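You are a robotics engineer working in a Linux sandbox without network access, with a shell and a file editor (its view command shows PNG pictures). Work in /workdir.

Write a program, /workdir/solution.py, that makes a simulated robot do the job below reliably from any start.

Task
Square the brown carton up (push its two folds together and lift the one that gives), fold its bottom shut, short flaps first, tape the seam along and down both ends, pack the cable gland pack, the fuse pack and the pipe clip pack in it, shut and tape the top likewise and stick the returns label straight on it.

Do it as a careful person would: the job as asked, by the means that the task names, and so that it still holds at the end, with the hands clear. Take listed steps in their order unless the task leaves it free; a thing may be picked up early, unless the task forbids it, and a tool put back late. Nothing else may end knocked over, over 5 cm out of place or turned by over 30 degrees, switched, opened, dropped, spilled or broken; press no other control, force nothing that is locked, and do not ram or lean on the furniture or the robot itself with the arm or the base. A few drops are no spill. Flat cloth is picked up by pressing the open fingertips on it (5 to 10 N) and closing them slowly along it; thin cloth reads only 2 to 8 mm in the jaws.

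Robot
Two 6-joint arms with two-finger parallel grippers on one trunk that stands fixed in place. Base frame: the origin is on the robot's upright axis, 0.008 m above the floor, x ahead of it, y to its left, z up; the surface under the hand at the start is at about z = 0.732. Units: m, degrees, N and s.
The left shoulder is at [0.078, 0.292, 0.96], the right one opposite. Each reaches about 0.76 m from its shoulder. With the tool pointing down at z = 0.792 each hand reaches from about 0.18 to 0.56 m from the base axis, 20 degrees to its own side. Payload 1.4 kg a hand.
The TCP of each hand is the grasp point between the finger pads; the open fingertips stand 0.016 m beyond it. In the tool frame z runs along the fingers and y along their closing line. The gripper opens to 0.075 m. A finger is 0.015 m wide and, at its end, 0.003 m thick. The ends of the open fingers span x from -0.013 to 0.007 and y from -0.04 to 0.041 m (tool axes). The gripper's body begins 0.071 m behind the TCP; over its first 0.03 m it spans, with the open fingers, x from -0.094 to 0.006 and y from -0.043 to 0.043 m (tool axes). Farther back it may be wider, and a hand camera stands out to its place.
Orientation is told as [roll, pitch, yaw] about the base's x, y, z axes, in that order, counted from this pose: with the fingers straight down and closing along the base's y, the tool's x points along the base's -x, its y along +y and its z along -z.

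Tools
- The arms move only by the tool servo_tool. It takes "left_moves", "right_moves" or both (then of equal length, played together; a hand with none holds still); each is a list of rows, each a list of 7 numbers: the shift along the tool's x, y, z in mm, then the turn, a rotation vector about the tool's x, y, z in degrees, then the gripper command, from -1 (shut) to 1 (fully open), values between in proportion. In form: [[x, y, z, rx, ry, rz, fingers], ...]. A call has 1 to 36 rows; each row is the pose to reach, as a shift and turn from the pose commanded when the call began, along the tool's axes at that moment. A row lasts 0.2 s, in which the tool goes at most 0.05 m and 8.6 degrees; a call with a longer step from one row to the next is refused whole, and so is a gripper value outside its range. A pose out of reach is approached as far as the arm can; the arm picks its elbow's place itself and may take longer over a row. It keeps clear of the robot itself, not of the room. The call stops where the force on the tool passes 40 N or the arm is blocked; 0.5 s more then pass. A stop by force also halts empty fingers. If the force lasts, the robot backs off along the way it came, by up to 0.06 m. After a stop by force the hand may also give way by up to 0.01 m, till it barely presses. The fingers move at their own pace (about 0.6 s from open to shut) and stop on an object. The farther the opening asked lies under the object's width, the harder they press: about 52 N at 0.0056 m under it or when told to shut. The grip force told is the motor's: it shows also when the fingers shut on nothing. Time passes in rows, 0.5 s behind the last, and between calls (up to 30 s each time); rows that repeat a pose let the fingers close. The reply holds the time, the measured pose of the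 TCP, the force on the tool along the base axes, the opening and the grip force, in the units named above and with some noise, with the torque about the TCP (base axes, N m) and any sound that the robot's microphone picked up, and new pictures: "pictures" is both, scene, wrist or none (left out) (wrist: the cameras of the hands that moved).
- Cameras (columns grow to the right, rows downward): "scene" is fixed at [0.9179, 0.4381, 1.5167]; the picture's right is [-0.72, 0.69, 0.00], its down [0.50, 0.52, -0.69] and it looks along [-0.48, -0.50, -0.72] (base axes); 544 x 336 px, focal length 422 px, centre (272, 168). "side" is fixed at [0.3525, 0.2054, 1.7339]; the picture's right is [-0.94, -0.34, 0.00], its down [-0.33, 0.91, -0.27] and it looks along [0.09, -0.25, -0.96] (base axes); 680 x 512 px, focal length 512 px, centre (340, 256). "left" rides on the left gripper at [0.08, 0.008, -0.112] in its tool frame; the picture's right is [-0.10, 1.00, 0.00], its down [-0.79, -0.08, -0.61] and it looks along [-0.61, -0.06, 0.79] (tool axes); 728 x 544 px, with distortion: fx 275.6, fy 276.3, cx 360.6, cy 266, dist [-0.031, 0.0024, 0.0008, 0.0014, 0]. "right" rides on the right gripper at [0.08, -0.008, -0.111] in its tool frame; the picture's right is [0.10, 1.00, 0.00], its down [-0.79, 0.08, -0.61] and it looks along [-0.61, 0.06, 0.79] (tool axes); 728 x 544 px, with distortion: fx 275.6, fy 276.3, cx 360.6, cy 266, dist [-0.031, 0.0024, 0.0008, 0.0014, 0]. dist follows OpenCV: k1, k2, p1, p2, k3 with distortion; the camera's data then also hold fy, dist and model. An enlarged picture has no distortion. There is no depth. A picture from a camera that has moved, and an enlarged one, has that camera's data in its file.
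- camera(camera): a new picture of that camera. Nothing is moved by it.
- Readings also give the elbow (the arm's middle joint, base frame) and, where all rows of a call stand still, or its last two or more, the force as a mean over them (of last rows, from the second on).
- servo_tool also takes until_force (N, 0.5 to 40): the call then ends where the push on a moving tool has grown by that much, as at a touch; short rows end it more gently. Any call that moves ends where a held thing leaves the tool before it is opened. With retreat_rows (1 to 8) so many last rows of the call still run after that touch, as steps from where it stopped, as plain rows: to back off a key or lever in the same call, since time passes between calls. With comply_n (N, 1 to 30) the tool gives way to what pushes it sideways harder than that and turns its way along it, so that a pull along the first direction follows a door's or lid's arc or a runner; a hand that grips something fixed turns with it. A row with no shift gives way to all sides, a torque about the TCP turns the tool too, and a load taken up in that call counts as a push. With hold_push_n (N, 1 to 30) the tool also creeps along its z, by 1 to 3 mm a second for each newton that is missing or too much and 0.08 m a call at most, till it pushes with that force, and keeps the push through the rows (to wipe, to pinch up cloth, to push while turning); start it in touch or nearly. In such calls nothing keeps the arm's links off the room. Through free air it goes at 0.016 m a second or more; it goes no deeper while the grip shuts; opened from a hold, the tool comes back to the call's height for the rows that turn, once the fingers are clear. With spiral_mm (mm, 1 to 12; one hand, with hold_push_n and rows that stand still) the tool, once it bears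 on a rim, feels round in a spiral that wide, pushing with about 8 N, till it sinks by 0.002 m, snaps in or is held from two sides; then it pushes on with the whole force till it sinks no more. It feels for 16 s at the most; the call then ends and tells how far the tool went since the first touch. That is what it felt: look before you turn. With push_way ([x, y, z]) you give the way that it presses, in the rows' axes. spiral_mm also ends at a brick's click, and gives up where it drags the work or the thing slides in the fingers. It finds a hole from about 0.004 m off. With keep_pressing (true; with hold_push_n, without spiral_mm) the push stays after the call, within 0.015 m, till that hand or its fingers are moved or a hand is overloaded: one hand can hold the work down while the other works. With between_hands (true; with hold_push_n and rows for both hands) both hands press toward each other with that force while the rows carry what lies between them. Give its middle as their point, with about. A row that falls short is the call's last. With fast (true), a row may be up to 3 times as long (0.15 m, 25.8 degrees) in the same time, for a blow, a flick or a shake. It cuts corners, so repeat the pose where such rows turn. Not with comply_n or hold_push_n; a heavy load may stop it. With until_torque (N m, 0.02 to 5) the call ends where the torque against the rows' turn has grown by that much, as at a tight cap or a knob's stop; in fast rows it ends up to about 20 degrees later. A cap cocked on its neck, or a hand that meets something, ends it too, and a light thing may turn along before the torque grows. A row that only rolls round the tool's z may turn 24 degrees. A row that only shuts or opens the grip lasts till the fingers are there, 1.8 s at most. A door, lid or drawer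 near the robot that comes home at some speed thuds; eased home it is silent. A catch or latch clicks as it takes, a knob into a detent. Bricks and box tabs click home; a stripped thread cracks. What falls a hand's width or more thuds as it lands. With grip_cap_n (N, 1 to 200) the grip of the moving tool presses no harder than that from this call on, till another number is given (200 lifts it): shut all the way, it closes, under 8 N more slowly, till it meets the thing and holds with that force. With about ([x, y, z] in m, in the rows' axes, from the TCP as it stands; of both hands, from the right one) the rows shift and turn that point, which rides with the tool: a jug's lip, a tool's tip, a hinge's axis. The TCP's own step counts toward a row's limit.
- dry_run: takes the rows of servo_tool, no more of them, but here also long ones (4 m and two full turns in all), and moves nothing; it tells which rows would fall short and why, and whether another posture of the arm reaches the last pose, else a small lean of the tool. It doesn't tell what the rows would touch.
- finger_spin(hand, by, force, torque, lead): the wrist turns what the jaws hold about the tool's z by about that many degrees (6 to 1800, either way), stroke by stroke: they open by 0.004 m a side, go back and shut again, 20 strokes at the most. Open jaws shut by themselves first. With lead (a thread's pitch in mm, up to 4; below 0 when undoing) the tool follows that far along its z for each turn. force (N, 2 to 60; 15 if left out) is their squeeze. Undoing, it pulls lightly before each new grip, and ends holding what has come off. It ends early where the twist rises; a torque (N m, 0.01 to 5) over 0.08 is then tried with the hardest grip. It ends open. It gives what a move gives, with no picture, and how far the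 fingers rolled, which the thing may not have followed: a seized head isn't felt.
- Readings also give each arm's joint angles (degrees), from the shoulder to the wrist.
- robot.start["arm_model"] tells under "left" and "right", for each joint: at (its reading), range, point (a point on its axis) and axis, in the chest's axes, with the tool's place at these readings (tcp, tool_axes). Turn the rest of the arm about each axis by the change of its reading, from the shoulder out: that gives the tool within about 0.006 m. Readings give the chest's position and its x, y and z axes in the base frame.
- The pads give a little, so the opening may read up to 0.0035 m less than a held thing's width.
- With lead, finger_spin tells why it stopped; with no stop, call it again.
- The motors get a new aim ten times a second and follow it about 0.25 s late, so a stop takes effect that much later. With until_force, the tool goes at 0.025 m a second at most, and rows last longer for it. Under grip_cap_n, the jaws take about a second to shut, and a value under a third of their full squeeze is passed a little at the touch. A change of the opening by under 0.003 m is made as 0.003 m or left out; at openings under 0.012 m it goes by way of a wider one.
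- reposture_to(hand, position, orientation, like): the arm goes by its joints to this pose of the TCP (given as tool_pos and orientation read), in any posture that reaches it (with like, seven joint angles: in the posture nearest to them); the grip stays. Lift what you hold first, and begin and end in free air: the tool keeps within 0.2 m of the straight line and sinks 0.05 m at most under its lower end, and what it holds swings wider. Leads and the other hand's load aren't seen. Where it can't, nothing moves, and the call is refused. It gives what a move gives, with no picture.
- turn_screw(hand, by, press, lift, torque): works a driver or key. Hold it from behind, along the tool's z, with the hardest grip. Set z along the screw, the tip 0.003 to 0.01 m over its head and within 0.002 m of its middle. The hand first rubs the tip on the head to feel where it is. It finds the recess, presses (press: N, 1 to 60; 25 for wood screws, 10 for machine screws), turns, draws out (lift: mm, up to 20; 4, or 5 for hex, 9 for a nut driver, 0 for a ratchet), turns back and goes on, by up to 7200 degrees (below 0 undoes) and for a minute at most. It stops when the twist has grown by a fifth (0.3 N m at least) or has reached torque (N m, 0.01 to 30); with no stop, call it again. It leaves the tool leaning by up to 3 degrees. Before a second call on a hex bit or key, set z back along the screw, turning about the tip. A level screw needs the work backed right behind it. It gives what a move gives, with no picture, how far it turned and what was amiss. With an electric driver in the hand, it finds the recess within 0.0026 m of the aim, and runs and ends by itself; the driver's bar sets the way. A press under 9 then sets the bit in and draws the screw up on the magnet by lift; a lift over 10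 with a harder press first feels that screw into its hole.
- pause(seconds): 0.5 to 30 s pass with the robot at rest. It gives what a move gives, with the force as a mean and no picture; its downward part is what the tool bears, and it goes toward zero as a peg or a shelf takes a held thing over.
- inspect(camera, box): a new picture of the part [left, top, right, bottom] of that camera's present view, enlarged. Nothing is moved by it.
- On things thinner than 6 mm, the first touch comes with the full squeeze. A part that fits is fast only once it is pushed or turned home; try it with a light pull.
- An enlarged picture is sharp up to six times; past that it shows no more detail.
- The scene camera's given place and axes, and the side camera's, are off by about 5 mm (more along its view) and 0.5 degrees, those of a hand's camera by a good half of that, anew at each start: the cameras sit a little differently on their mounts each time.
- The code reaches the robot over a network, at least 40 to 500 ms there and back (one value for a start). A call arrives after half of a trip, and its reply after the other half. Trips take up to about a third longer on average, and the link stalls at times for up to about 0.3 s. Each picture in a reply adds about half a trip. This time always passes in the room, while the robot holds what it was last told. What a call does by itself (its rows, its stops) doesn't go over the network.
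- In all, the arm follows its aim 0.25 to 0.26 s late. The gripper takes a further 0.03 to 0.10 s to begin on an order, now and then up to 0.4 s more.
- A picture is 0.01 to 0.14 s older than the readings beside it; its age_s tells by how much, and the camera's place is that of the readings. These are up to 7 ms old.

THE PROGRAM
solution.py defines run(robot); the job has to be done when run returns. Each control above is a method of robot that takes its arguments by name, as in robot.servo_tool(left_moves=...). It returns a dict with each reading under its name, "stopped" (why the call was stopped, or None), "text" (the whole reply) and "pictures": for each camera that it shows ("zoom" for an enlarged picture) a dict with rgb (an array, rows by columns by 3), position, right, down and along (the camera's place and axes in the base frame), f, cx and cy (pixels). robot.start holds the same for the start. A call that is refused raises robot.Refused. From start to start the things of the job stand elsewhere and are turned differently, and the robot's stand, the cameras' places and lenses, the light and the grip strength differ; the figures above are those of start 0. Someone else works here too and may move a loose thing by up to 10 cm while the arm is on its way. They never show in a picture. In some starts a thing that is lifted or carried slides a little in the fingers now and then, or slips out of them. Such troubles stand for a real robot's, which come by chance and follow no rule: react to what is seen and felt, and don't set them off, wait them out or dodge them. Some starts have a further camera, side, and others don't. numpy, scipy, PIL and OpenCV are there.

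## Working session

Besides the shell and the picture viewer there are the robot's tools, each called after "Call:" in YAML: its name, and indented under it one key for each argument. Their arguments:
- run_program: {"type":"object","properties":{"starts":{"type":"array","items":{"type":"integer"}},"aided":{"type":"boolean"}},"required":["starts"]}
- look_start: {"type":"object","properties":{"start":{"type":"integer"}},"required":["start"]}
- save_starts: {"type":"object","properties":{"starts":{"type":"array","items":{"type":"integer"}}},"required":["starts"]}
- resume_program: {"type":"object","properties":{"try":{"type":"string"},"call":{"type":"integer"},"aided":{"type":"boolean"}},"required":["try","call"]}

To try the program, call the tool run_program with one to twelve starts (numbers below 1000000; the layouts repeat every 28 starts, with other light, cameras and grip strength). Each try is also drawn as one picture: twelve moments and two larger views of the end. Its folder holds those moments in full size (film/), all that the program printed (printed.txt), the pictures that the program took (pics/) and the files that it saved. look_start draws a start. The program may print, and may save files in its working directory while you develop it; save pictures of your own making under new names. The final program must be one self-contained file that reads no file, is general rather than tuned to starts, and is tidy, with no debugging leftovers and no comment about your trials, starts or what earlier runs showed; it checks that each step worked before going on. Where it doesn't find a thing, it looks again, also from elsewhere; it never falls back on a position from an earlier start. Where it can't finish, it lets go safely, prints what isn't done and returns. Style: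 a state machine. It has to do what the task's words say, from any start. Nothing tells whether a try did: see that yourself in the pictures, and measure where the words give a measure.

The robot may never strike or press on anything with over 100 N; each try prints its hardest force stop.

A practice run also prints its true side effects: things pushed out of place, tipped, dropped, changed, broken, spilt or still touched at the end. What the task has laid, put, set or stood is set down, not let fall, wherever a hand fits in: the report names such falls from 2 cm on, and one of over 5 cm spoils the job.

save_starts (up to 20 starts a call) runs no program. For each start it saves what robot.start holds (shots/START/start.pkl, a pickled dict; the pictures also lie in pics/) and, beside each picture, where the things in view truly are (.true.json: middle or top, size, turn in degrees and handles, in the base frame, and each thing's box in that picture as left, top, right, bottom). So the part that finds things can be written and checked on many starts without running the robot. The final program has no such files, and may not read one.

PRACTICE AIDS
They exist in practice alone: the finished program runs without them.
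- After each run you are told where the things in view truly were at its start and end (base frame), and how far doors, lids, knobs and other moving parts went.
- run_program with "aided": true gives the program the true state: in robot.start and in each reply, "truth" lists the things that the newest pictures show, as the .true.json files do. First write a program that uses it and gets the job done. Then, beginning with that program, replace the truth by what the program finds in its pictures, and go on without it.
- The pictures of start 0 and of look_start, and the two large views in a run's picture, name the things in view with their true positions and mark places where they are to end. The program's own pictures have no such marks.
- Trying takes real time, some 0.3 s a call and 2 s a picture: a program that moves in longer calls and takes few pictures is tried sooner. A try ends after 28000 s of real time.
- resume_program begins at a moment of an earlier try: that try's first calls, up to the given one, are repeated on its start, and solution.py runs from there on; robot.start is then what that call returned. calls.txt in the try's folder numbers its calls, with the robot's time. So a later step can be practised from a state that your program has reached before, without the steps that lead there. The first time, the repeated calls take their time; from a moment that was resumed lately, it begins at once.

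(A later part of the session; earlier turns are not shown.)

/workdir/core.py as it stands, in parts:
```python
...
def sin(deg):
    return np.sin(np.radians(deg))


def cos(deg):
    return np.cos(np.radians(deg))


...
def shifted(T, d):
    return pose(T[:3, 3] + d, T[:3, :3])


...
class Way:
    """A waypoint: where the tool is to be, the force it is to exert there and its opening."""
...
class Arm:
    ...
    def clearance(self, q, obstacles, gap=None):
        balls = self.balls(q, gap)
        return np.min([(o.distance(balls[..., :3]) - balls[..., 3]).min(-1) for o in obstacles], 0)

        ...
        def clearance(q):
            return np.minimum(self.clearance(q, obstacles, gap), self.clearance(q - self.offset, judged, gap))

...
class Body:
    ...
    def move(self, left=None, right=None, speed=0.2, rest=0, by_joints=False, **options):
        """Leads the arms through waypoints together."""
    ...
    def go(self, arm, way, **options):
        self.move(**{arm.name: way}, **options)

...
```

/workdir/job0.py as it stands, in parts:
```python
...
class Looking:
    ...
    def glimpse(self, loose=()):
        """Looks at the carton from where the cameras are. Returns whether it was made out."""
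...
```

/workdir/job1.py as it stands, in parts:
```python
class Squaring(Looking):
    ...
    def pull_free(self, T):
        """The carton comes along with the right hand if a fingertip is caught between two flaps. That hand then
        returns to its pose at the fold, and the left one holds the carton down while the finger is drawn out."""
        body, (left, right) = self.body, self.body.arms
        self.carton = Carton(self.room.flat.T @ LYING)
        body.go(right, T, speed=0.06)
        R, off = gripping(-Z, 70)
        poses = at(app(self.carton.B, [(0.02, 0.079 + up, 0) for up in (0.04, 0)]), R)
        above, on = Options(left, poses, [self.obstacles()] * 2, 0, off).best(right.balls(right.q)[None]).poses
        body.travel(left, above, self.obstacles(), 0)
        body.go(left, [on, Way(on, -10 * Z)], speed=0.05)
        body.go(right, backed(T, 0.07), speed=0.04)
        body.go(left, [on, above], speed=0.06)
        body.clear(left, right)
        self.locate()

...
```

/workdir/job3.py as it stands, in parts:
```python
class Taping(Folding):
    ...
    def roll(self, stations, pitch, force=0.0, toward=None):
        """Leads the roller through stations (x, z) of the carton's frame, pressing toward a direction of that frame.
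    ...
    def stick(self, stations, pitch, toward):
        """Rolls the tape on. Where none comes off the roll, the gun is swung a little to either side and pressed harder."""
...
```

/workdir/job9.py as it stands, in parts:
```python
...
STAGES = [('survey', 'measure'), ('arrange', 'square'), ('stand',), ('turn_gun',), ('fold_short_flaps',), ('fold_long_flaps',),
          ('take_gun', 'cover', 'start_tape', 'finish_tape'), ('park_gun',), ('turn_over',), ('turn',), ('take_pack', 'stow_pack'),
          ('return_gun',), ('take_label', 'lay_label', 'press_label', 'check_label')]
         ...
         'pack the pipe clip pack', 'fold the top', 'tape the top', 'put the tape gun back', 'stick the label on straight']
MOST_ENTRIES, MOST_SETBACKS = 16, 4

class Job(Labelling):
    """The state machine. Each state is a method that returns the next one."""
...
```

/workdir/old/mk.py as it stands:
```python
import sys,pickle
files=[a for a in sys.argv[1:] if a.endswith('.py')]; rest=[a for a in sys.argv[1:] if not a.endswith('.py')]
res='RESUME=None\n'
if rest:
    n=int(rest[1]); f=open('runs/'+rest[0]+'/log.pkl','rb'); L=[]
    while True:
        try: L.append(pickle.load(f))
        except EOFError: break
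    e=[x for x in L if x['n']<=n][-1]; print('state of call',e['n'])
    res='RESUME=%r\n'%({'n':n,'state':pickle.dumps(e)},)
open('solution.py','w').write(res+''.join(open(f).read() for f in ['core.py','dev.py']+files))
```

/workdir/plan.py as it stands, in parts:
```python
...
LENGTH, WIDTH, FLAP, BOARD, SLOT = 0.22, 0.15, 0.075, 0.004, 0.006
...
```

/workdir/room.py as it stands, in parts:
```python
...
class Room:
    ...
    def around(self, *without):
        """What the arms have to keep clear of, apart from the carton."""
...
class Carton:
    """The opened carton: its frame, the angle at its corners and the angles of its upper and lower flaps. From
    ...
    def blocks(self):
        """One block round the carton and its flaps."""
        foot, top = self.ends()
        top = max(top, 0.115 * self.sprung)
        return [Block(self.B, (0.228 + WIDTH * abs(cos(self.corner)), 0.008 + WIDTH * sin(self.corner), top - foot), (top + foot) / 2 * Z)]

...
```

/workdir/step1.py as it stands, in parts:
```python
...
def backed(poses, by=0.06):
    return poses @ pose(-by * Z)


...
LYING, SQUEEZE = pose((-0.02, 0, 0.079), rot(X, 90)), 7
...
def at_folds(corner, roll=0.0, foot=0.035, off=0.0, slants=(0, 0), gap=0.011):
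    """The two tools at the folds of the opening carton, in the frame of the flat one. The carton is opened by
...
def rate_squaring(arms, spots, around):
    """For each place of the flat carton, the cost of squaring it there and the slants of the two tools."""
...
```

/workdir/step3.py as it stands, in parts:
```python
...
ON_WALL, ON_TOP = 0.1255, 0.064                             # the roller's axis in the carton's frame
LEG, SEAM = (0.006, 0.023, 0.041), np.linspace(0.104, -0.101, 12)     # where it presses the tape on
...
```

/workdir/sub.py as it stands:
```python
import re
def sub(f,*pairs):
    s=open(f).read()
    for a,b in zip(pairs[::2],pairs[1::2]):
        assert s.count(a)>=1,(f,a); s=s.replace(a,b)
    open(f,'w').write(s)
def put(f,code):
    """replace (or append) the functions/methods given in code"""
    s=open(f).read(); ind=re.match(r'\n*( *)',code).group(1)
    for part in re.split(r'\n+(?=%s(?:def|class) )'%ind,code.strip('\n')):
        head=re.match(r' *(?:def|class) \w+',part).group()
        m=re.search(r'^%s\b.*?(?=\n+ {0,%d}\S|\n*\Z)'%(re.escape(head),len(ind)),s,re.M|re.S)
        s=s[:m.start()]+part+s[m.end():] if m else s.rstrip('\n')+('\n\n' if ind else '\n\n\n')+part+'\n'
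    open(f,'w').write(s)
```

View /workdir/v/m.png

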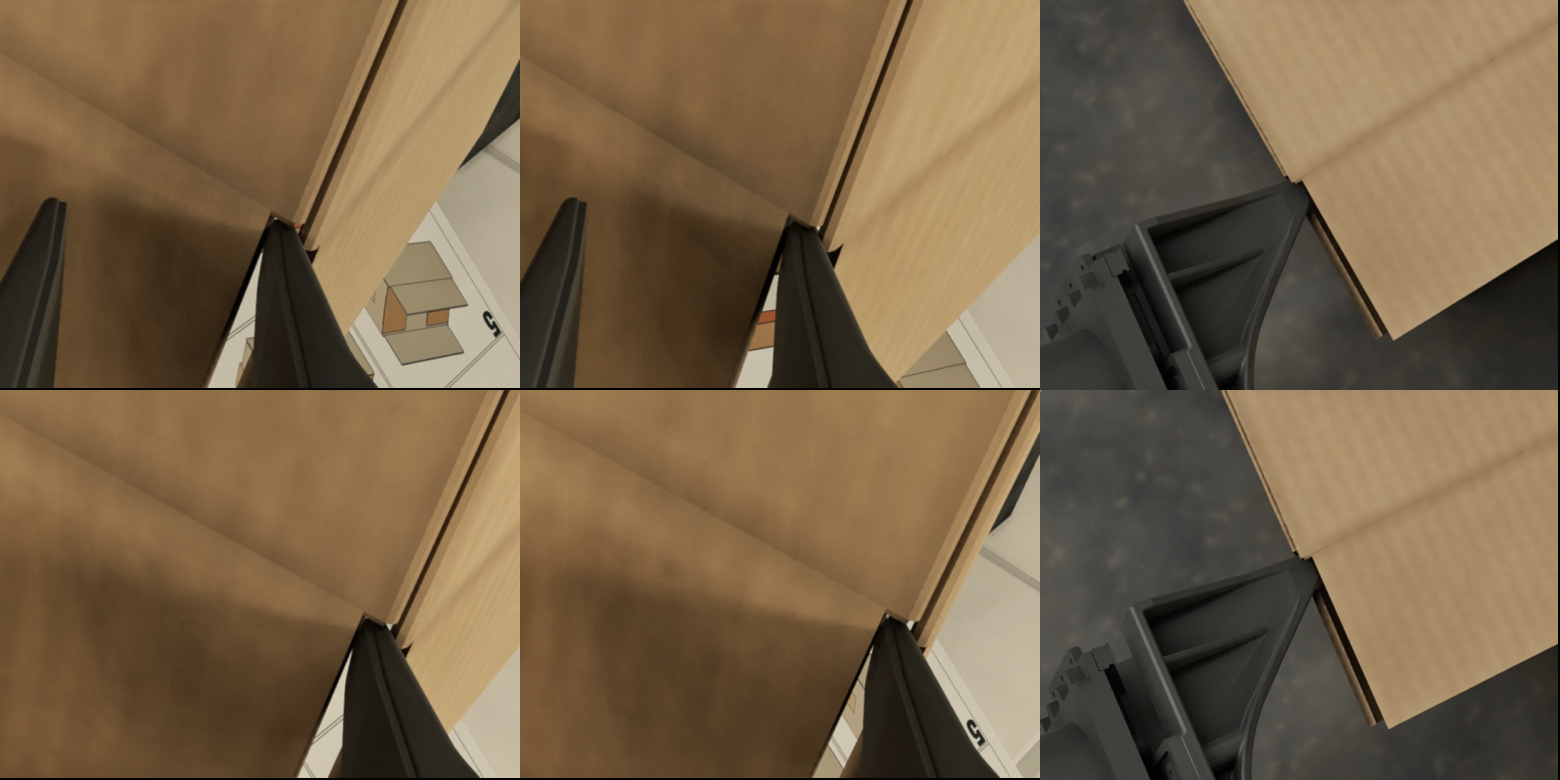

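```bash
cd /workdir && python3 - <<'E'
from sub import *
sub('job1.py','''        """The carton comes along with the right hand if a fingertip is caught between two flaps. That hand then
        returns to its pose at the fold, and the left one holds the carton down while the finger is drawn out."""''',
'''        """The carton comes along with the right hand if a fingertip is caught in the slot between two flaps. That hand
        then returns to its pose at the fold, and the left one holds the carton down and askew, which widens the slot."""''',
'''        body.go(left, [on, Way(on, -10 * Z)], speed=0.05)
        body.go(right, backed(T, 0.07), speed=0.04)
        body.go(left, [on, above], speed=0.06)
''','''        body.go(left, [on, Way(on, -8 * Z)], speed=0.05)
        askew = self.carton.B[:3, :2] @ [cos(110), sin(110) - 1] * WIDTH
        body.move(Way(shifted(on, askew), -8 * Z), [shifted(T, askew), backed(shifted(T, askew), 0.08), backed(T, 0.07)], speed=0.04)
        body.go(left, [Way(on, -4 * Z), on, above], speed=0.06)
''')
E
cat > x1.py <<'E'
def exp(self):
    body, left, right, room = self.body, self.left, self.right, self.room
    slants = rate_squaring(body.arms, room.flat.T[None], room.around(*room.packs))[1][0]
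    self.carton = Carton(room.flat.T @ LYING)
    if not self.glimpse() or self.right.clearance(self.right.q, self.carton.blocks()) < 0.015:
        self.pull_free(room.flat.T @ at_folds(90, 0, 0.09, slants=slants)[1])
    return self.stand
Job.exp = exp
STAGES.append(('exp',))
E
python3 mk.py until=stand,exp 137_start99 square as=exp at=104 x1.py
```

```text
resume 137_start99 76
```

Call:
resume_program:
  try: "137_start99"
  call: 104
  aided: true

```text
start 99: the program ran to its end; ended at 177 s after 13 calls; force stops 0; side effects: none; picture: runs/143_start99/film.png
truly, at the start (base frame, m): brown carton middle [0.476, -0.08, 0.732], turned -91.0 degrees; cable gland pack middle [0.307, 0.097, 0.75], turned -174.0 degrees; brown carton inside top [0.432, -0.079, 0.809], turned -91.0 degrees; fuse pack middle [0.309, 0.205, 0.74], turned -107.0 degrees; pipe clip pack middle [0.458, 0.253, 0.749], turned -90.0 degrees; returns label middle [0.566, 0.209, 0.806], turned -63.0 degrees; brown carton front bottom flap middle [0.387, -0.079, 0.732], turned to 0.0 degrees (shut 90.0, open 0.0); brown carton back bottom flap middle [0.385, -0.229, 0.741], turned to 0.0 degrees (shut 90.0, open 0.0); brown carton left bottom flap middle [0.392, -0.044, 0.739], turned to 0.0 degrees (shut 90.0, open 0.0); brown carton right bottom flap middle [0.389, -0.264, 0.735], turned to -0.0 degrees (shut 90.0, open 0.0); brown carton back wall middle [0.474, -0.23, 0.741], turned to 178.0 degrees (shut 90.0, open 0.0); brown carton left wall middle [0.477, -0.045, 0.739], turned to 2.0 degrees (shut 90.0, open 0.0); brown carton right wall middle [0.474, -0.265, 0.735], turned to 2.0 degrees (shut 90.0, open 0.0); brown carton left top flap middle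 [0.562, -0.046, 0.739], turned to 0.0 degrees (shut 90.0, open 0.0); brown carton front top flap middle [0.565, -0.081, 0.732], turned to 0.0 degrees (shut 90.0, open 0.0); brown carton back top flap middle [0.563, -0.231, 0.741], turned to 0.0 degrees (shut 90.0, open 0.0)
truly, at the end (base frame, m): brown carton middle [0.399, -0.193, 0.732], turned -94.0 degrees; cable gland pack middle [0.344, 0.397, 0.75], turned 135.0 degrees; fuse pack middle [0.309, 0.205, 0.74], turned -107.0 degrees; pipe clip pack middle [0.458, 0.253, 0.749], turned -90.0 degrees; returns label middle [0.566, 0.209, 0.806], turned -63.0 degrees; brown carton back top flap middle [0.488, -0.193, 0.885], turned to 1.6 degrees (shut 90.0, open 0.0); brown carton back wall middle [0.399, -0.187, 0.886], turned to 87.8 degrees (shut 90.0, open 0.0); brown carton right top flap middle [0.476, -0.308, 0.809], turned to -0.6 degrees (shut 90.0, open 0.0); brown carton left top flap middle [0.492, -0.084, 0.809], turned to 0.1 degrees (shut 90.0, open 0.0); brown carton right wall middle [0.391, -0.301, 0.809], turned to 92.3 degrees (shut 90.0, open 0.0); brown carton left wall middle [0.407, -0.078, 0.809], turned to 92.2 degrees (shut 90.0, open 0.0); brown carton back bottom flap middle [0.311, -0.18, 0.886], turned to 0.0 degrees (shut 90.0, open 0.0); brown carton right bottom flap middle [0.306, -0.295, 0.809], turned to -0.0 degrees (shut 90.0, open 0.0); brown carton left bottom flap middle [0.322, -0.072, 0.809], turned to -0.0 degrees (shut 90.0, open 0.0); brown carton front top flap middle [0.487, -0.199, 0.732], turned to 0.5 degrees (shut 90.0, open 0.0); brown carton front bottom flap middle [0.31, -0.186, 0.733], turned to 0.8 degrees (shut 90.0, open 0.0)
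truly, parts that move: brown carton front bottom flap turns from 90 (shut) to 0 (open) degrees: 0 at the start, 0 to 0.8 on the way, 0.8 at the end; brown carton back bottom flap turns from 90 (shut) to 0 (open) degrees: 0 at the start, 0 to 0 on the way, 0 at the end; brown carton left bottom flap turns from 90 (shut) to 0 (open) degrees: 0 at the start, 0 to 0 on the way, -0 at the end; brown carton right bottom flap turns from 90 (shut) to 0 (open) degrees: -0 at the start, -0 to -0 on the way, -0 at the end; brown carton back wall turns from 90 (shut) to 0 (open) degrees: 178 at the start, 45 to 178 on the way, 87.8 at the end; brown carton left wall turns from 90 (shut) to 0 (open) degrees: 2 at the start, 2 to 135 on the way, 92.2 at the end; brown carton right wall turns from 90 (shut) to 0 (open) degrees: 2 at the start, 2 to 135 on the way, 92.3 at the end; brown carton left top flap turns from 90 (shut) to 0 (open) degrees: 0 at the start, 0 to 1.4 on the way, 0.1 at the end
```

```bash
cd /workdir && cut -c1-170 runs/143_start99/log.txt | head -20
```

```text
= 104 exp 1s wall 85  @422,-206,832 y-95 t12
~ 108 carton 0.0 4 share 0.42 472,-135,811 y-90.7 c90 0,0,0,0 # wall 85  @422,-206,832 y-95 t12
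  109 pull_free r 477,-245,880 e 1,-3,-4 F 0,1,0 g 26 # wall 94  @418,-138,814 y-89 t2 
  110 travel l 473,-153,925 e 1,2,-5 F 0,-0,-0 g 0 # wall 93  @418,-138,814 y-88 t2 
  111 pull_free l 475,-155,888 e 3,0,-1 F 1,-1,-9 g 0 # wall 95 btf=2 @418,-138,810 y-89 t1 
  112 pull_free l 460,-80,845 e -13,24,-36 F -1,-0,-3 g 0 | r 467,-297,927 e -1,1,1 F -0,-0,-0 g 26 # wall 135 btf=2 @404,-106,787 y-90 t0 
  113 pull_free l 472,-153,926 e -1,2,-4 F -1,1,2 g 0 # wall 92 btf=2 @399,-190,809 y-94 t0 
~ 117 carton 0.8394160583941606 4 share 0.84 397,-190,811 y-94.3 c93 0,0,0,0 # wall 92 btf=2 @399,-190,809 y-94 t0
= 117 stand 23s wall 92 btf=2 @399,-190,809 y-94 t0
Not done: square the carton, fold the bottom, tape the bottom, pack the cable gland pack, pack the fuse pack, pack the pipe clip pack, fold the top, tape the top, put the
= end 117 23s wall 92 btf=2 @399,-190,809 y-94 t0
```

```bash
cd /workdir && sed -i 's/^MOST_ENTRIES, MOST_SETBACKS = 16, 4/MOST_ENTRIES, MOST_SETBACKS = 20, 6/' job9.py && ./rips 137; ./rips 134; cat job3.py
```

```text
137_100 
137_101  s246:..RRR......RR.R f265:R.RRRRRRRR.......RRR...<snap296> s569:..R.................R......RRR f603:RRRRRRRRR.......RRR...<snap633>
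137_102  s258:..RRR......R.RR f277:RRRRRRRRR.......RRR...<snap307>
137_103 
137_104  s320:..RRR......RRR f338:RR.RR.RRRRR......R.................R.R...<snap387> s738:..RRR......RRR f756:RRRRRRRRR.......RRR...<snap786>
137_105 
137_106  s250:..RRR......RRR f268:RRRRRRRRR.......RRR...<snap298> s554:..RRR......RRR f572:RRRRRRRRR.......RRR...<snap602>
137_95 
137_96 
137_97 
137_98  s302:..RRR......RRR f320:R.RRRR.RRRR.......RRR...<snap352>
137_99 
134_82  s294:..RRR......RRR f312:RRRRRRRRR.......RRR...<snap342> s637:..RRR......R.RR f657:RRRRRRRRR......R.................RR...<snap703>
134_83  s273:!!
134_84  s261:..RRR......RRR f279:RRRRRRRRR.......RRR...<snap309> s572:..RRR......R.RR f591:RRRRRRRRR.......RRR...<snap621>
134_85  s327:..R................RR......R.RR f362:RRRRRRRRR...........R.RR...<snap397> s693:..R................R...........R............................RR f760:R.R.RRRRRRR.......RRR...<snap792>
134_88  s307:..RRR......R.RR f326:RRRRRRRRR.......RRR...<snap356> s652:..RRR......R.RR f672:RRRR.RRRRR......R.................RR...<snap719>
134_89  s260:..RRR......R.RR f279:RRRRRRRRR.......RRR...<snap309> s570:..RRR......R.......R.R f596:RRRRRRRRR.......RRR...<snap626>
134_91 
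134_92  s250:..RRR......RRR f268:RRRRRRRRR.......RRR...<snap298> s557:..R................R.......................RRR f607:RRRRRRRRR.......R.RR...<snap638>
134_93 
134_94  s279:..RRR......R.RR f298:RRRRRRRRR.......RRR...<snap328> s584:..R.................R......R.RR f619:RRRRRRRRR......R.................RR...<snap665>


class Taping(Folding):
    """Taping the seam of whichever end is up."""

    def turn_gun(self):
        """The wrist cannot take the gun in the working hold as it lies, so it is first laid down turned."""
        gun = self.room.gun
        self.park = self.fetch(self.right, gun, lambda: plan_park(self.right, self.room, self.work))
        self.home = gun.T if self.home is None else self.home
        self.put(self.right, gun, self.park)
        return self.fold_short_flaps

    def take_gun(self):
        gun, holds = self.room.gun, Holds(WORKING_HOLD[None], WORKING_HOLD[None], 0)

        def planner():
            return plan_carry(self.right, gun, holds, gun.T[None], self.obstacles(gun))

        self.centre((1, 3))
        try:
            planner()
        except Setback:
            self.turn_gun()
        self.fetch(self.right, gun, planner)
        return self.cover

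    def cover(self):
        """The left hand shuts both long flaps and stays on them."""
        body, arm, gun, B = self.body, self.left, self.room.gun, self.locate((1, 3))
        R = plan_cover(arm, B, self.room.around(), gun_balls(self.right, gun, B, [(SEAM[2], ON_TOP, -35)])[:1]).poses[0, :3, :3]
        body.travel(arm, shifted(covering(B, R, 45).T, 0.05 * Z), self.obstacles(), OPEN)
        if self.moved():
            return self.cover
        body.go(arm, covering(B, R, 40), speed=0.08)
        body.settle(arm, tries=1)
        force = 0
        for angle in (52, 60, 68, 76, 84, 90):
            body.go(arm, covering(B, R, angle, force + 2.5), speed=0.06, rest=1)
            force = min(20, arm.resistance(-Z))
        body.go(arm, covering(B, R, 90, 24), speed=0.06, rest=1)
        if not -0.035 < arm.error()[2] < 0.004:
            raise Setback('the long flaps do not shut')
        self.carton.upper = SHUT
        self.glimpse()
        return self.start_tape

    def roll(self, stations, pitch, force=0.0, toward=None):
        """Leads the roller through stations (x, z) of the carton's frame, pressing toward a direction of that frame.
        If the left hand is on the carton it pushes against that. Returns whether tape was heard to come off the roll."""
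        B, (left, right), heard = self.carton.B, self.body.arms, ''
        normals = [] if toward is None else [B[:3, :3] @ toward]
        push = force * sum(normals, 0 * Z)
        brace = Way(left.goal, [*(-0.7 * push[:2]), left.force[2]]) if left.force.any() else None
        for x, z in stations:
            right.correct(normals)
            self.body.move(brace, Way(gun_at(B, x, z, pitch) @ self.room.gun.held, push), speed=0.03)
            heard += self.body.heard
            if right.gap < 0.01:
                self.check_hold(right, self.room.gun)
            if np.linalg.norm(right.error()) > 0.025:
                raise Setback('the roller is off the seam')
        self.torn |= 'snap' in heard
        return 'rip' in heard

    def stick(self, stations, pitch, toward):
        """Rolls the tape on. Where none comes off the roll, the gun is swung a little to either side and pressed harder."""
        gun, missed, ahead = self.room.gun, 0, unit(np.subtract(stations[1], stations[0]))

        def swing(station, angle):
            eased = self.roll([station], pitch, 0, toward)
            gun.held = gun.held @ pose(R=rot(Y, angle))
            gun.burden(self.right, gun.held)
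            return self.roll([station], pitch, 0, toward) or eased

        for station in stations:
            for angle, lead, force in RUBS:
                if angle and swing(station, angle) or self.roll([station + lead * ahead], pitch, force, toward):
                    missed = 0
                    break
            else:
                missed += 1
            if missed > 1:
                raise Setback('the tape does not stick')

    def start_tape(self):
        """Tapes up the right end and as far along the seam as the left hand leaves room. The roller tells if the carton gives way."""
        self.body.travel(self.right, gun_at(self.carton.B, 0.16, LEG[0], -35) @ self.room.gun.held, self.obstacles())
        self.check_hold(self.right, self.room.gun)
        self.roll([(0.14, LEG[0]), (0.134, LEG[0])], -35)
        self.torn = False
        self.stick([(ON_WALL, z) for z in LEG], -35, -X)
        self.roll([(ON_WALL, 0.043)], -35, 3, -X)
        self.carton.B = self.carton.B @ pose(min(0, self.right.error() @ self.carton.B[:3, 0] + 0.004) * X)
        self.roll([(ON_WALL, 0.05)], -35, 1.5, -X)
        self.roll([(0.128, 0.06), (0.127, 0.069), (0.118, 0.072), (0.102, 0.069)], -35)
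        self.stick([(x, ON_TOP) for x in SEAM[:3]], -35, -Z)
        self.withdraw(self.left)
        return self.finish_tape

    def finish_tape(self):
        """Tapes the rest of the seam and down the left end, and draws the gun away until the tape parts."""
        body, (left, right), gun, B = self.body, self.body.arms, self.room.gun, self.locate()
        self.stick([(x, ON_TOP) for x in SEAM[3:]], -18, -Z)
        self.roll([(-0.103, ON_TOP)], -18, 3, -Z)
        self.roll([(-0.108, ON_TOP)], -18, 1.5, -Z)
        self.roll([(-0.114, 0.07)], -12)
        self.roll([(-0.126, 0.069)], -4)
        self.roll([(-0.133, 0.06), (-0.133, 0.042)], 5)
        steady, force = plan_steady(body.arms, gun, B, self.room.around(), 0.008 * self.setbacks['finish_tape'])
        body.travel(left, backed(steady, 0.03), self.obstacles(), 0)
        body.go(left, [steady, Way(steady, -force / 2 * Z), Way(steady, -force * Z)], speed=0.04)
        self.roll([(-ON_WALL, LEG[2])], 5, 2, X)
        self.stick([(-ON_WALL, z) for z in LEG[::-1]], 5, X)
        self.roll([(-ON_WALL, LEG[0]), (-0.135, LEG[0])], 5)
        self.withdraw(left)
        self.roll([(-0.15, LEG[0])], 5)
        body.go(right, plan_cut(right, gun, B, self.obstacles(), left).poses[-1], speed=0.04)
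        if 'snap' not in body.heard:
            raise Setback('the tape has not parted')
        if self.torn and self.setbacks['finish_tape'] < 2:
            raise Setback('the tape has torn on the way')
        self.done.add('tape the ' + self.carton.upper_end())
        return self.park_gun

    def park_gun(self):
        if self.room.gun.held is not None:
            self.put(self.right, self.room.gun, self.park)
        return self.return_gun if self.carton.upper_end() == 'top' else self.turn_over

    def return_gun(self):
        gun = self.room.gun
        self.put(self.right, gun, self.fetch(self.right, gun, lambda: plan_return(self.right, gun, self.home, self.obstacles(gun))))
        distance, angle = apart(*(T @ pose(gun.middle) for T in (gun.T, self.home)))
        if distance > 0.04 or angle > 25:
            return self.return_gun
        self.done.add('put the tape gun back')
        return self.take_label
```

```bash
cd /workdir && sed -n 1,40p step3.py; for r in "137_101 569 578" "137_104 738 746" "137_106 554 562" "134_92 557 565" "134_94 584 592" "134_89 570 578"; do W=100 ./lg $r | grep -v travel; done
```

```text
# ---------------------------------------------------------------- the tape gun

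ON_WALL, ON_TOP = 0.1255, 0.064                             # the roller's axis in the carton's frame
LEG, SEAM = (0.006, 0.023, 0.041), np.linspace(0.104, -0.101, 12)     # where it presses the tape on
RUBS = ((0, 0.002, 4.5), (0, 0.003, 5.5), (3, 0.002, 5.5), (-6, 0.002, 5.5), (9, 0, 7), (-12, 0, 7), (6, 0.005, 8))


def gun_hold(tilt, facing, back=0.0):
    return pose([-0.085 - back, -0.02, 0.02 + back / 10], aim(sin(tilt) * X - cos(tilt) * Z, y=-facing * Y))


WORKING_HOLD = gun_hold(20, 1)


def moving_holds(up=1):
    """Ways to take the gun by its handle as it lies hub up or down. Taken with the jaws askew, it rights itself between them."""
    grips = ([(tilt, -1, 0) for tilt in range(10, 61, 10)] + [(0, -1, 0.015), (50, -1, 0.04), (60, -1, 0.04)] * int(up > 0)
             + [(tilt, 1, 0) for tilt in range(-30, 61, 10)])
    ways = [(*grip, roll) for grip in grips for roll in (-28, -16, -8, 0, 8, 16, 28)]
    held = np.array([shifted(gun_hold(*grip), max(0, 0.025 * sin(abs(roll)) - 0.005) * Z) for *grip, roll in ways])
    cost = [((tilt - 15) / 40) ** 2 + (roll / 10) ** 2 + 45 * back + 1.5 * (facing + 1) for tilt, facing, back, roll in ways]
    posture = pose() if up > 0 else shifted(turned(pose(), WORKING_HOLD[:3, 3], X, 180), [-0.035, 0, 0.007])
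    return Holds(posture @ [turned(T, T[:3, 3], X, way[-1]) for T, way in zip(held, ways)], posture @ held, np.array(cost))


def gun_at(B, x, z, pitch):
    """The gun with its roller at a place in the plane of the seam and its handle leading to the left."""
    return B @ at(x * X + z * Z, aim(-Y, x=cos(45 - pitch) * X - sin(45 - pitch) * Z), ROLLER)[0]


def gun_spots(room, work, step, yaws):
    """Places beside the carton where the gun could lie, and a cost for how tight they are."""
    spots = places(np.arange(0.26, 0.62, step), np.arange(-0.68, -0.3, step), yaws, room.z)
    around = room.around(room.gun) + [Block(work, (0.3, 0.2, 0.5))]
    outline = np.vstack([disc(0.055, (0, 0.009, 0.02)), ROLLER, HANDLE])
    inset = np.array([room.inset(app(T, [(0, 0, 0), ROLLER, (-0.1, -0.02, 0)])).min() for T in spots])
    cost = (np.exp((0.03 - spacing(spots, outline, around[1:])) / 0.02) + np.exp((0.03 - inset) / 0.015)
            + np.exp((-0.55 - app(inv(room.edge), spots[:, :3, 3])[:, 1]) / 0.02))
~ 569 carton 0.9452054794520548 2 share 0.95 473,-86,800 y-42.7 c92 90,90,90,90
= 569 start_tape 1853s wall 88 bbf=90 btf=90 fbf=90 ftf=90 lbf=90 ltf=90 rtf=90 @466,-82,801 y-43 t9
~ 571 hold ('-0,0,-0', '0,0,0', '609,-212,955') ('600,-205,956', 90)
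  572 roll l 420,-32,842 e -7,13,-14 F 0,-0,-24 g 44 | r 576,-182,804 e 1,-1,-2 F 0,0,-0 g 22
  573 roll l 420,-32,842 e -7,13,-14 F 0,-0,-24 g 44 | r 570,-178,805 e -1,-0,-1 F -0,0,0 g 22
  574 roll l 420,-34,843 e -7,12,-13 F 2,-2,-24 g 44 | r 564,-170,810 e -1,1,2 F -2,4,-2 g 22
  575 roll l 420,-34,843 e -7,12,-13 F 3,-2,-24 g 44 | r 563,-172,822 e -2,-0,-3 F -4,2,1 g 22
  576 roll l 420,-34,843 e -6,11,-13 F 3,-3,-24 g 44 | r 562,-171,824 e -3,0,-2 F -6,3,3 g 22
  577 roll l 420,-32,842 e -7,13,-14 F 0,-0,-24 g 44 | r 569,-173,824 e 4,-1,2 F -1,-0,1 g 22
  578 roll l 420,-32,842 e -7,13,-14 F 0,-0,-24 g 44 | r 567,-174,827 e 2,-3,4 F 1,1,-2 g 22
~ 738 carton 0.948220064724919 2 share 0.95 441,-91,789 y-42.1 c92 90,90,90,90
= 738 start_tape 1956s wall 88 bbf=90 btf=90 fbf=90 ftf=90 lbf=90 ltf=90 rtf=90 @450,-94,789 y-43 t9
~ 740 hold ('0,0,-2', '0,0,0', '581,-216,942') ('586,-216,941', 90)
  741 roll l 383,-47,831 e -14,4,-15 F 0,0,-24 g 44 | r 544,-185,795 e -1,0,-0 F 1,0,-0 g 22
  742 roll l 383,-47,831 e -14,4,-15 F 0,0,-24 g 44 | r 542,-182,794 e 2,-1,-1 F 0,-0,0 g 22
  743 roll l 386,-47,833 e -11,3,-13 F 3,-2,-24 g 44 | r 533,-172,797 e -1,4,0 F -3,3,-1 g 22
  744 roll l 386,-47,833 e -11,3,-13 F 3,-2,-24 g 44 | r 532,-175,813 e -2,1,-1 F -4,2,1 g 22
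  745 roll l 386,-47,833 e -11,3,-13 F 3,-2,-24 g 44 | r 532,-175,830 e -2,1,-2 F -5,1,3 g 22
  746 roll l 384,-47,832 e -13,3,-13 F 2,-2,-25 g 44 | r 533,-176,832 e -1,-0,-0 F -5,0,4 g 22
~ 554 carton 0.9355932203389831 2 share 0.94 432,-85,791 y-44.2 c92 90,90,90,90
= 554 start_tape 1666s wall 89 bbf=90 btf=90 fbf=90 ftf=90 lbf=90 ltf=90 rtf=90 @435,-84,792 y-44 t9
~ 556 hold ('0,0,0', '0,0,0', '566,-214,948') ('563,-213,949', 91)
  557 roll l 379,-32,835 e -9,9,-13 F 0,-0,-24 g 44 | r 532,-184,796 e -0,-1,-2 F -0,-0,0 g 22
  558 roll l 379,-32,835 e -9,9,-13 F 0,-0,-24 g 44 | r 529,-179,799 e 1,-1,2 F 0,0,-0 g 22
  559 roll l 380,-32,836 e -8,9,-12 F 2,-2,-24 g 44 | r 522,-170,800 e -1,2,1 F -2,4,-2 g 22
  560 roll l 380,-32,836 e -8,9,-12 F 3,-2,-24 g 44 | r 521,-172,813 e -1,0,-3 F -4,3,0 g 22
  561 roll l 380,-32,836 e -8,9,-12 F 3,-2,-24 g 44 | r 520,-173,833 e -2,-1,-2 F -4,3,1 g 22
  562 roll l 379,-33,836 e -9,8,-12 F 2,-2,-25 g 44 | r 523,-173,836 e 1,-1,2 F -3,2,1 g 22
~ 557 carton 0.9532710280373832 2 share 0.95 439,-93,793 y-44.2 c93 90,90,90,90
= 557 start_tape 975s wall 88 bbf=90 btf=90 fbf=90 ftf=89 lbf=90 ltf=90 rtf=90 @446,-94,790 y-44 t90
~ 559 hold ('1,0,1', '0,0,0', '572,-222,948') ('574,-223,946', 91)
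  560 roll l 386,-39,836 e -9,9,-14 F 0,-0,-24 g 45 | r 539,-191,799 e 0,0,-1 F 0,-0,0 g 22
  561 roll l 386,-39,836 e -9,9,-14 F 0,-0,-24 g 45 | r 537,-187,801 e 2,-0,2 F 1,0,-1 g 22
  562 roll l 387,-39,837 e -8,9,-13 F 3,-2,-24 g 45 | r 526,-180,803 e -3,1,2 F -2,4,-2 g 22
  563 roll l 387,-39,837 e -8,9,-13 F 3,-2,-24 g 45 | r 526,-180,816 e -2,1,-3 F -3,3,-0 g 22
  564 roll l 387,-39,838 e -7,9,-12 F 3,-3,-25 g 45 | r 525,-180,818 e -3,0,-2 F -4,4,0 g 22
  565 roll l 385,-39,836 e -9,9,-14 F 0,-0,-24 g 45 | r 535,-183,820 e 7,-2,4 F 0,0,-0 g 22
~ 584 carton 0.9449838187702265 2 share 0.94 501,-87,795 y-38.8 c92 90,90,90,90
= 584 start_tape 963s wall 88 bbf=90 btf=90 fbf=90 ftf=90 lbf=90 ltf=90 rtf=90 @507,-84,794 y-38 t90
~ 586 hold ('-1,0,-1', '0,0,0', '647,-203,947') ('650,-199,943', 90)
  587 roll l 445,-38,840 e -8,10,-12 F 0,-0,-25 g 44 | r 610,-175,799 e -0,-1,-2 F 0,0,-0 g 22
  588 roll l 445,-38,840 e -8,10,-12 F 0,-0,-25 g 45 | r 607,-173,802 e 1,-2,1 F 0,0,-0 g 22
  589 roll l 446,-39,840 e -7,9,-11 F 3,-2,-25 g 44 | r 596,-162,804 e -3,3,1 F -2,3,-1 g 22
  590 roll l 446,-39,841 e -7,9,-11 F 3,-2,-25 g 45 | r 597,-162,816 e -2,3,-4 F -4,2,0 g 22
  591 roll l 446,-40,841 e -7,8,-11 F 3,-3,-25 g 45 | r 595,-162,822 e -4,3,0 F -5,3,1 g 22
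  592 roll l 445,-39,839 e -8,10,-12 F 0,-0,-24 g 45 | r 601,-169,822 e 2,-4,3 F -0,0,0 g 22
~ 570 carton 0.9506849315068493 2 share 0.95 442,-87,801 y-43.0 c93 90,90,90,90
= 570 start_tape 971s wall 88 bbf=90 btf=90 fbf=90 ftf=90 lbf=90 ltf=90 rtf=90 @448,-83,797 y-42 t90
~ 572 hold ('-0,0,0', '0,0,0', '578,-213,952') ('581,-209,947', 90)
  573 roll l 386,-37,842 e -11,7,-15 F 0,0,-24 g 45 | r 545,-185,807 e 0,-2,0 F 0,0,0 g 22
  574 roll l 386,-37,842 e -11,7,-15 F 0,0,-24 g 45 | r 541,-178,807 e 0,0,1 F 0,0,0 g 22
  575 roll l 387,-38,843 e -11,7,-14 F 3,-2,-24 g 45 | r 531,-169,811 e -3,4,2 F -1,4,-3 g 22
  576 roll l 387,-38,843 e -10,7,-14 F 3,-2,-24 g 45 | r 531,-171,823 e -3,2,-3 F -3,3,0 g 22
  577 roll l 387,-38,843 e -10,7,-14 F 3,-2,-24 g 45 | r 530,-171,842 e -4,2,-2 F -4,2,2 g 22
  578 roll l 387,-38,843 e -11,7,-15 F 2,-1,-24 g 45 | r 532,-171,844 e -2,2,1 F -3,1,3 g 22
```

```bash
cd /workdir && python3 - <<'E'
from sub import *
sub('job3.py','''        self.roll([(0.14, LEG[0]), (0.134, LEG[0])], -35)
        self.torn = False
        self.stick([(ON_WALL, z) for z in LEG], -35, -X)
''','''        foot, self.torn = LEG[0] - 0.003, False
        self.roll([(0.14, foot), (0.134, foot)], -35)
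        self.stick([(ON_WALL, z) for z in (foot, *LEG[1:])], -35, -X)
''','''        self.roll([(-ON_WALL, LEG[2])], 5, 2, X)
        self.stick([(-ON_WALL, z) for z in LEG[::-1]], 5, X)
''','''        begun = self.roll([(-ON_WALL, LEG[2])], 5, 2, X)
        self.stick([(-ON_WALL, z) for z in LEG[1 if begun else 2::-1]], 5, X)
''')
E
./da 0,5,27 && python3 mk.py
```

```text
0 ;5 ;27 slide1 asidep2;
```

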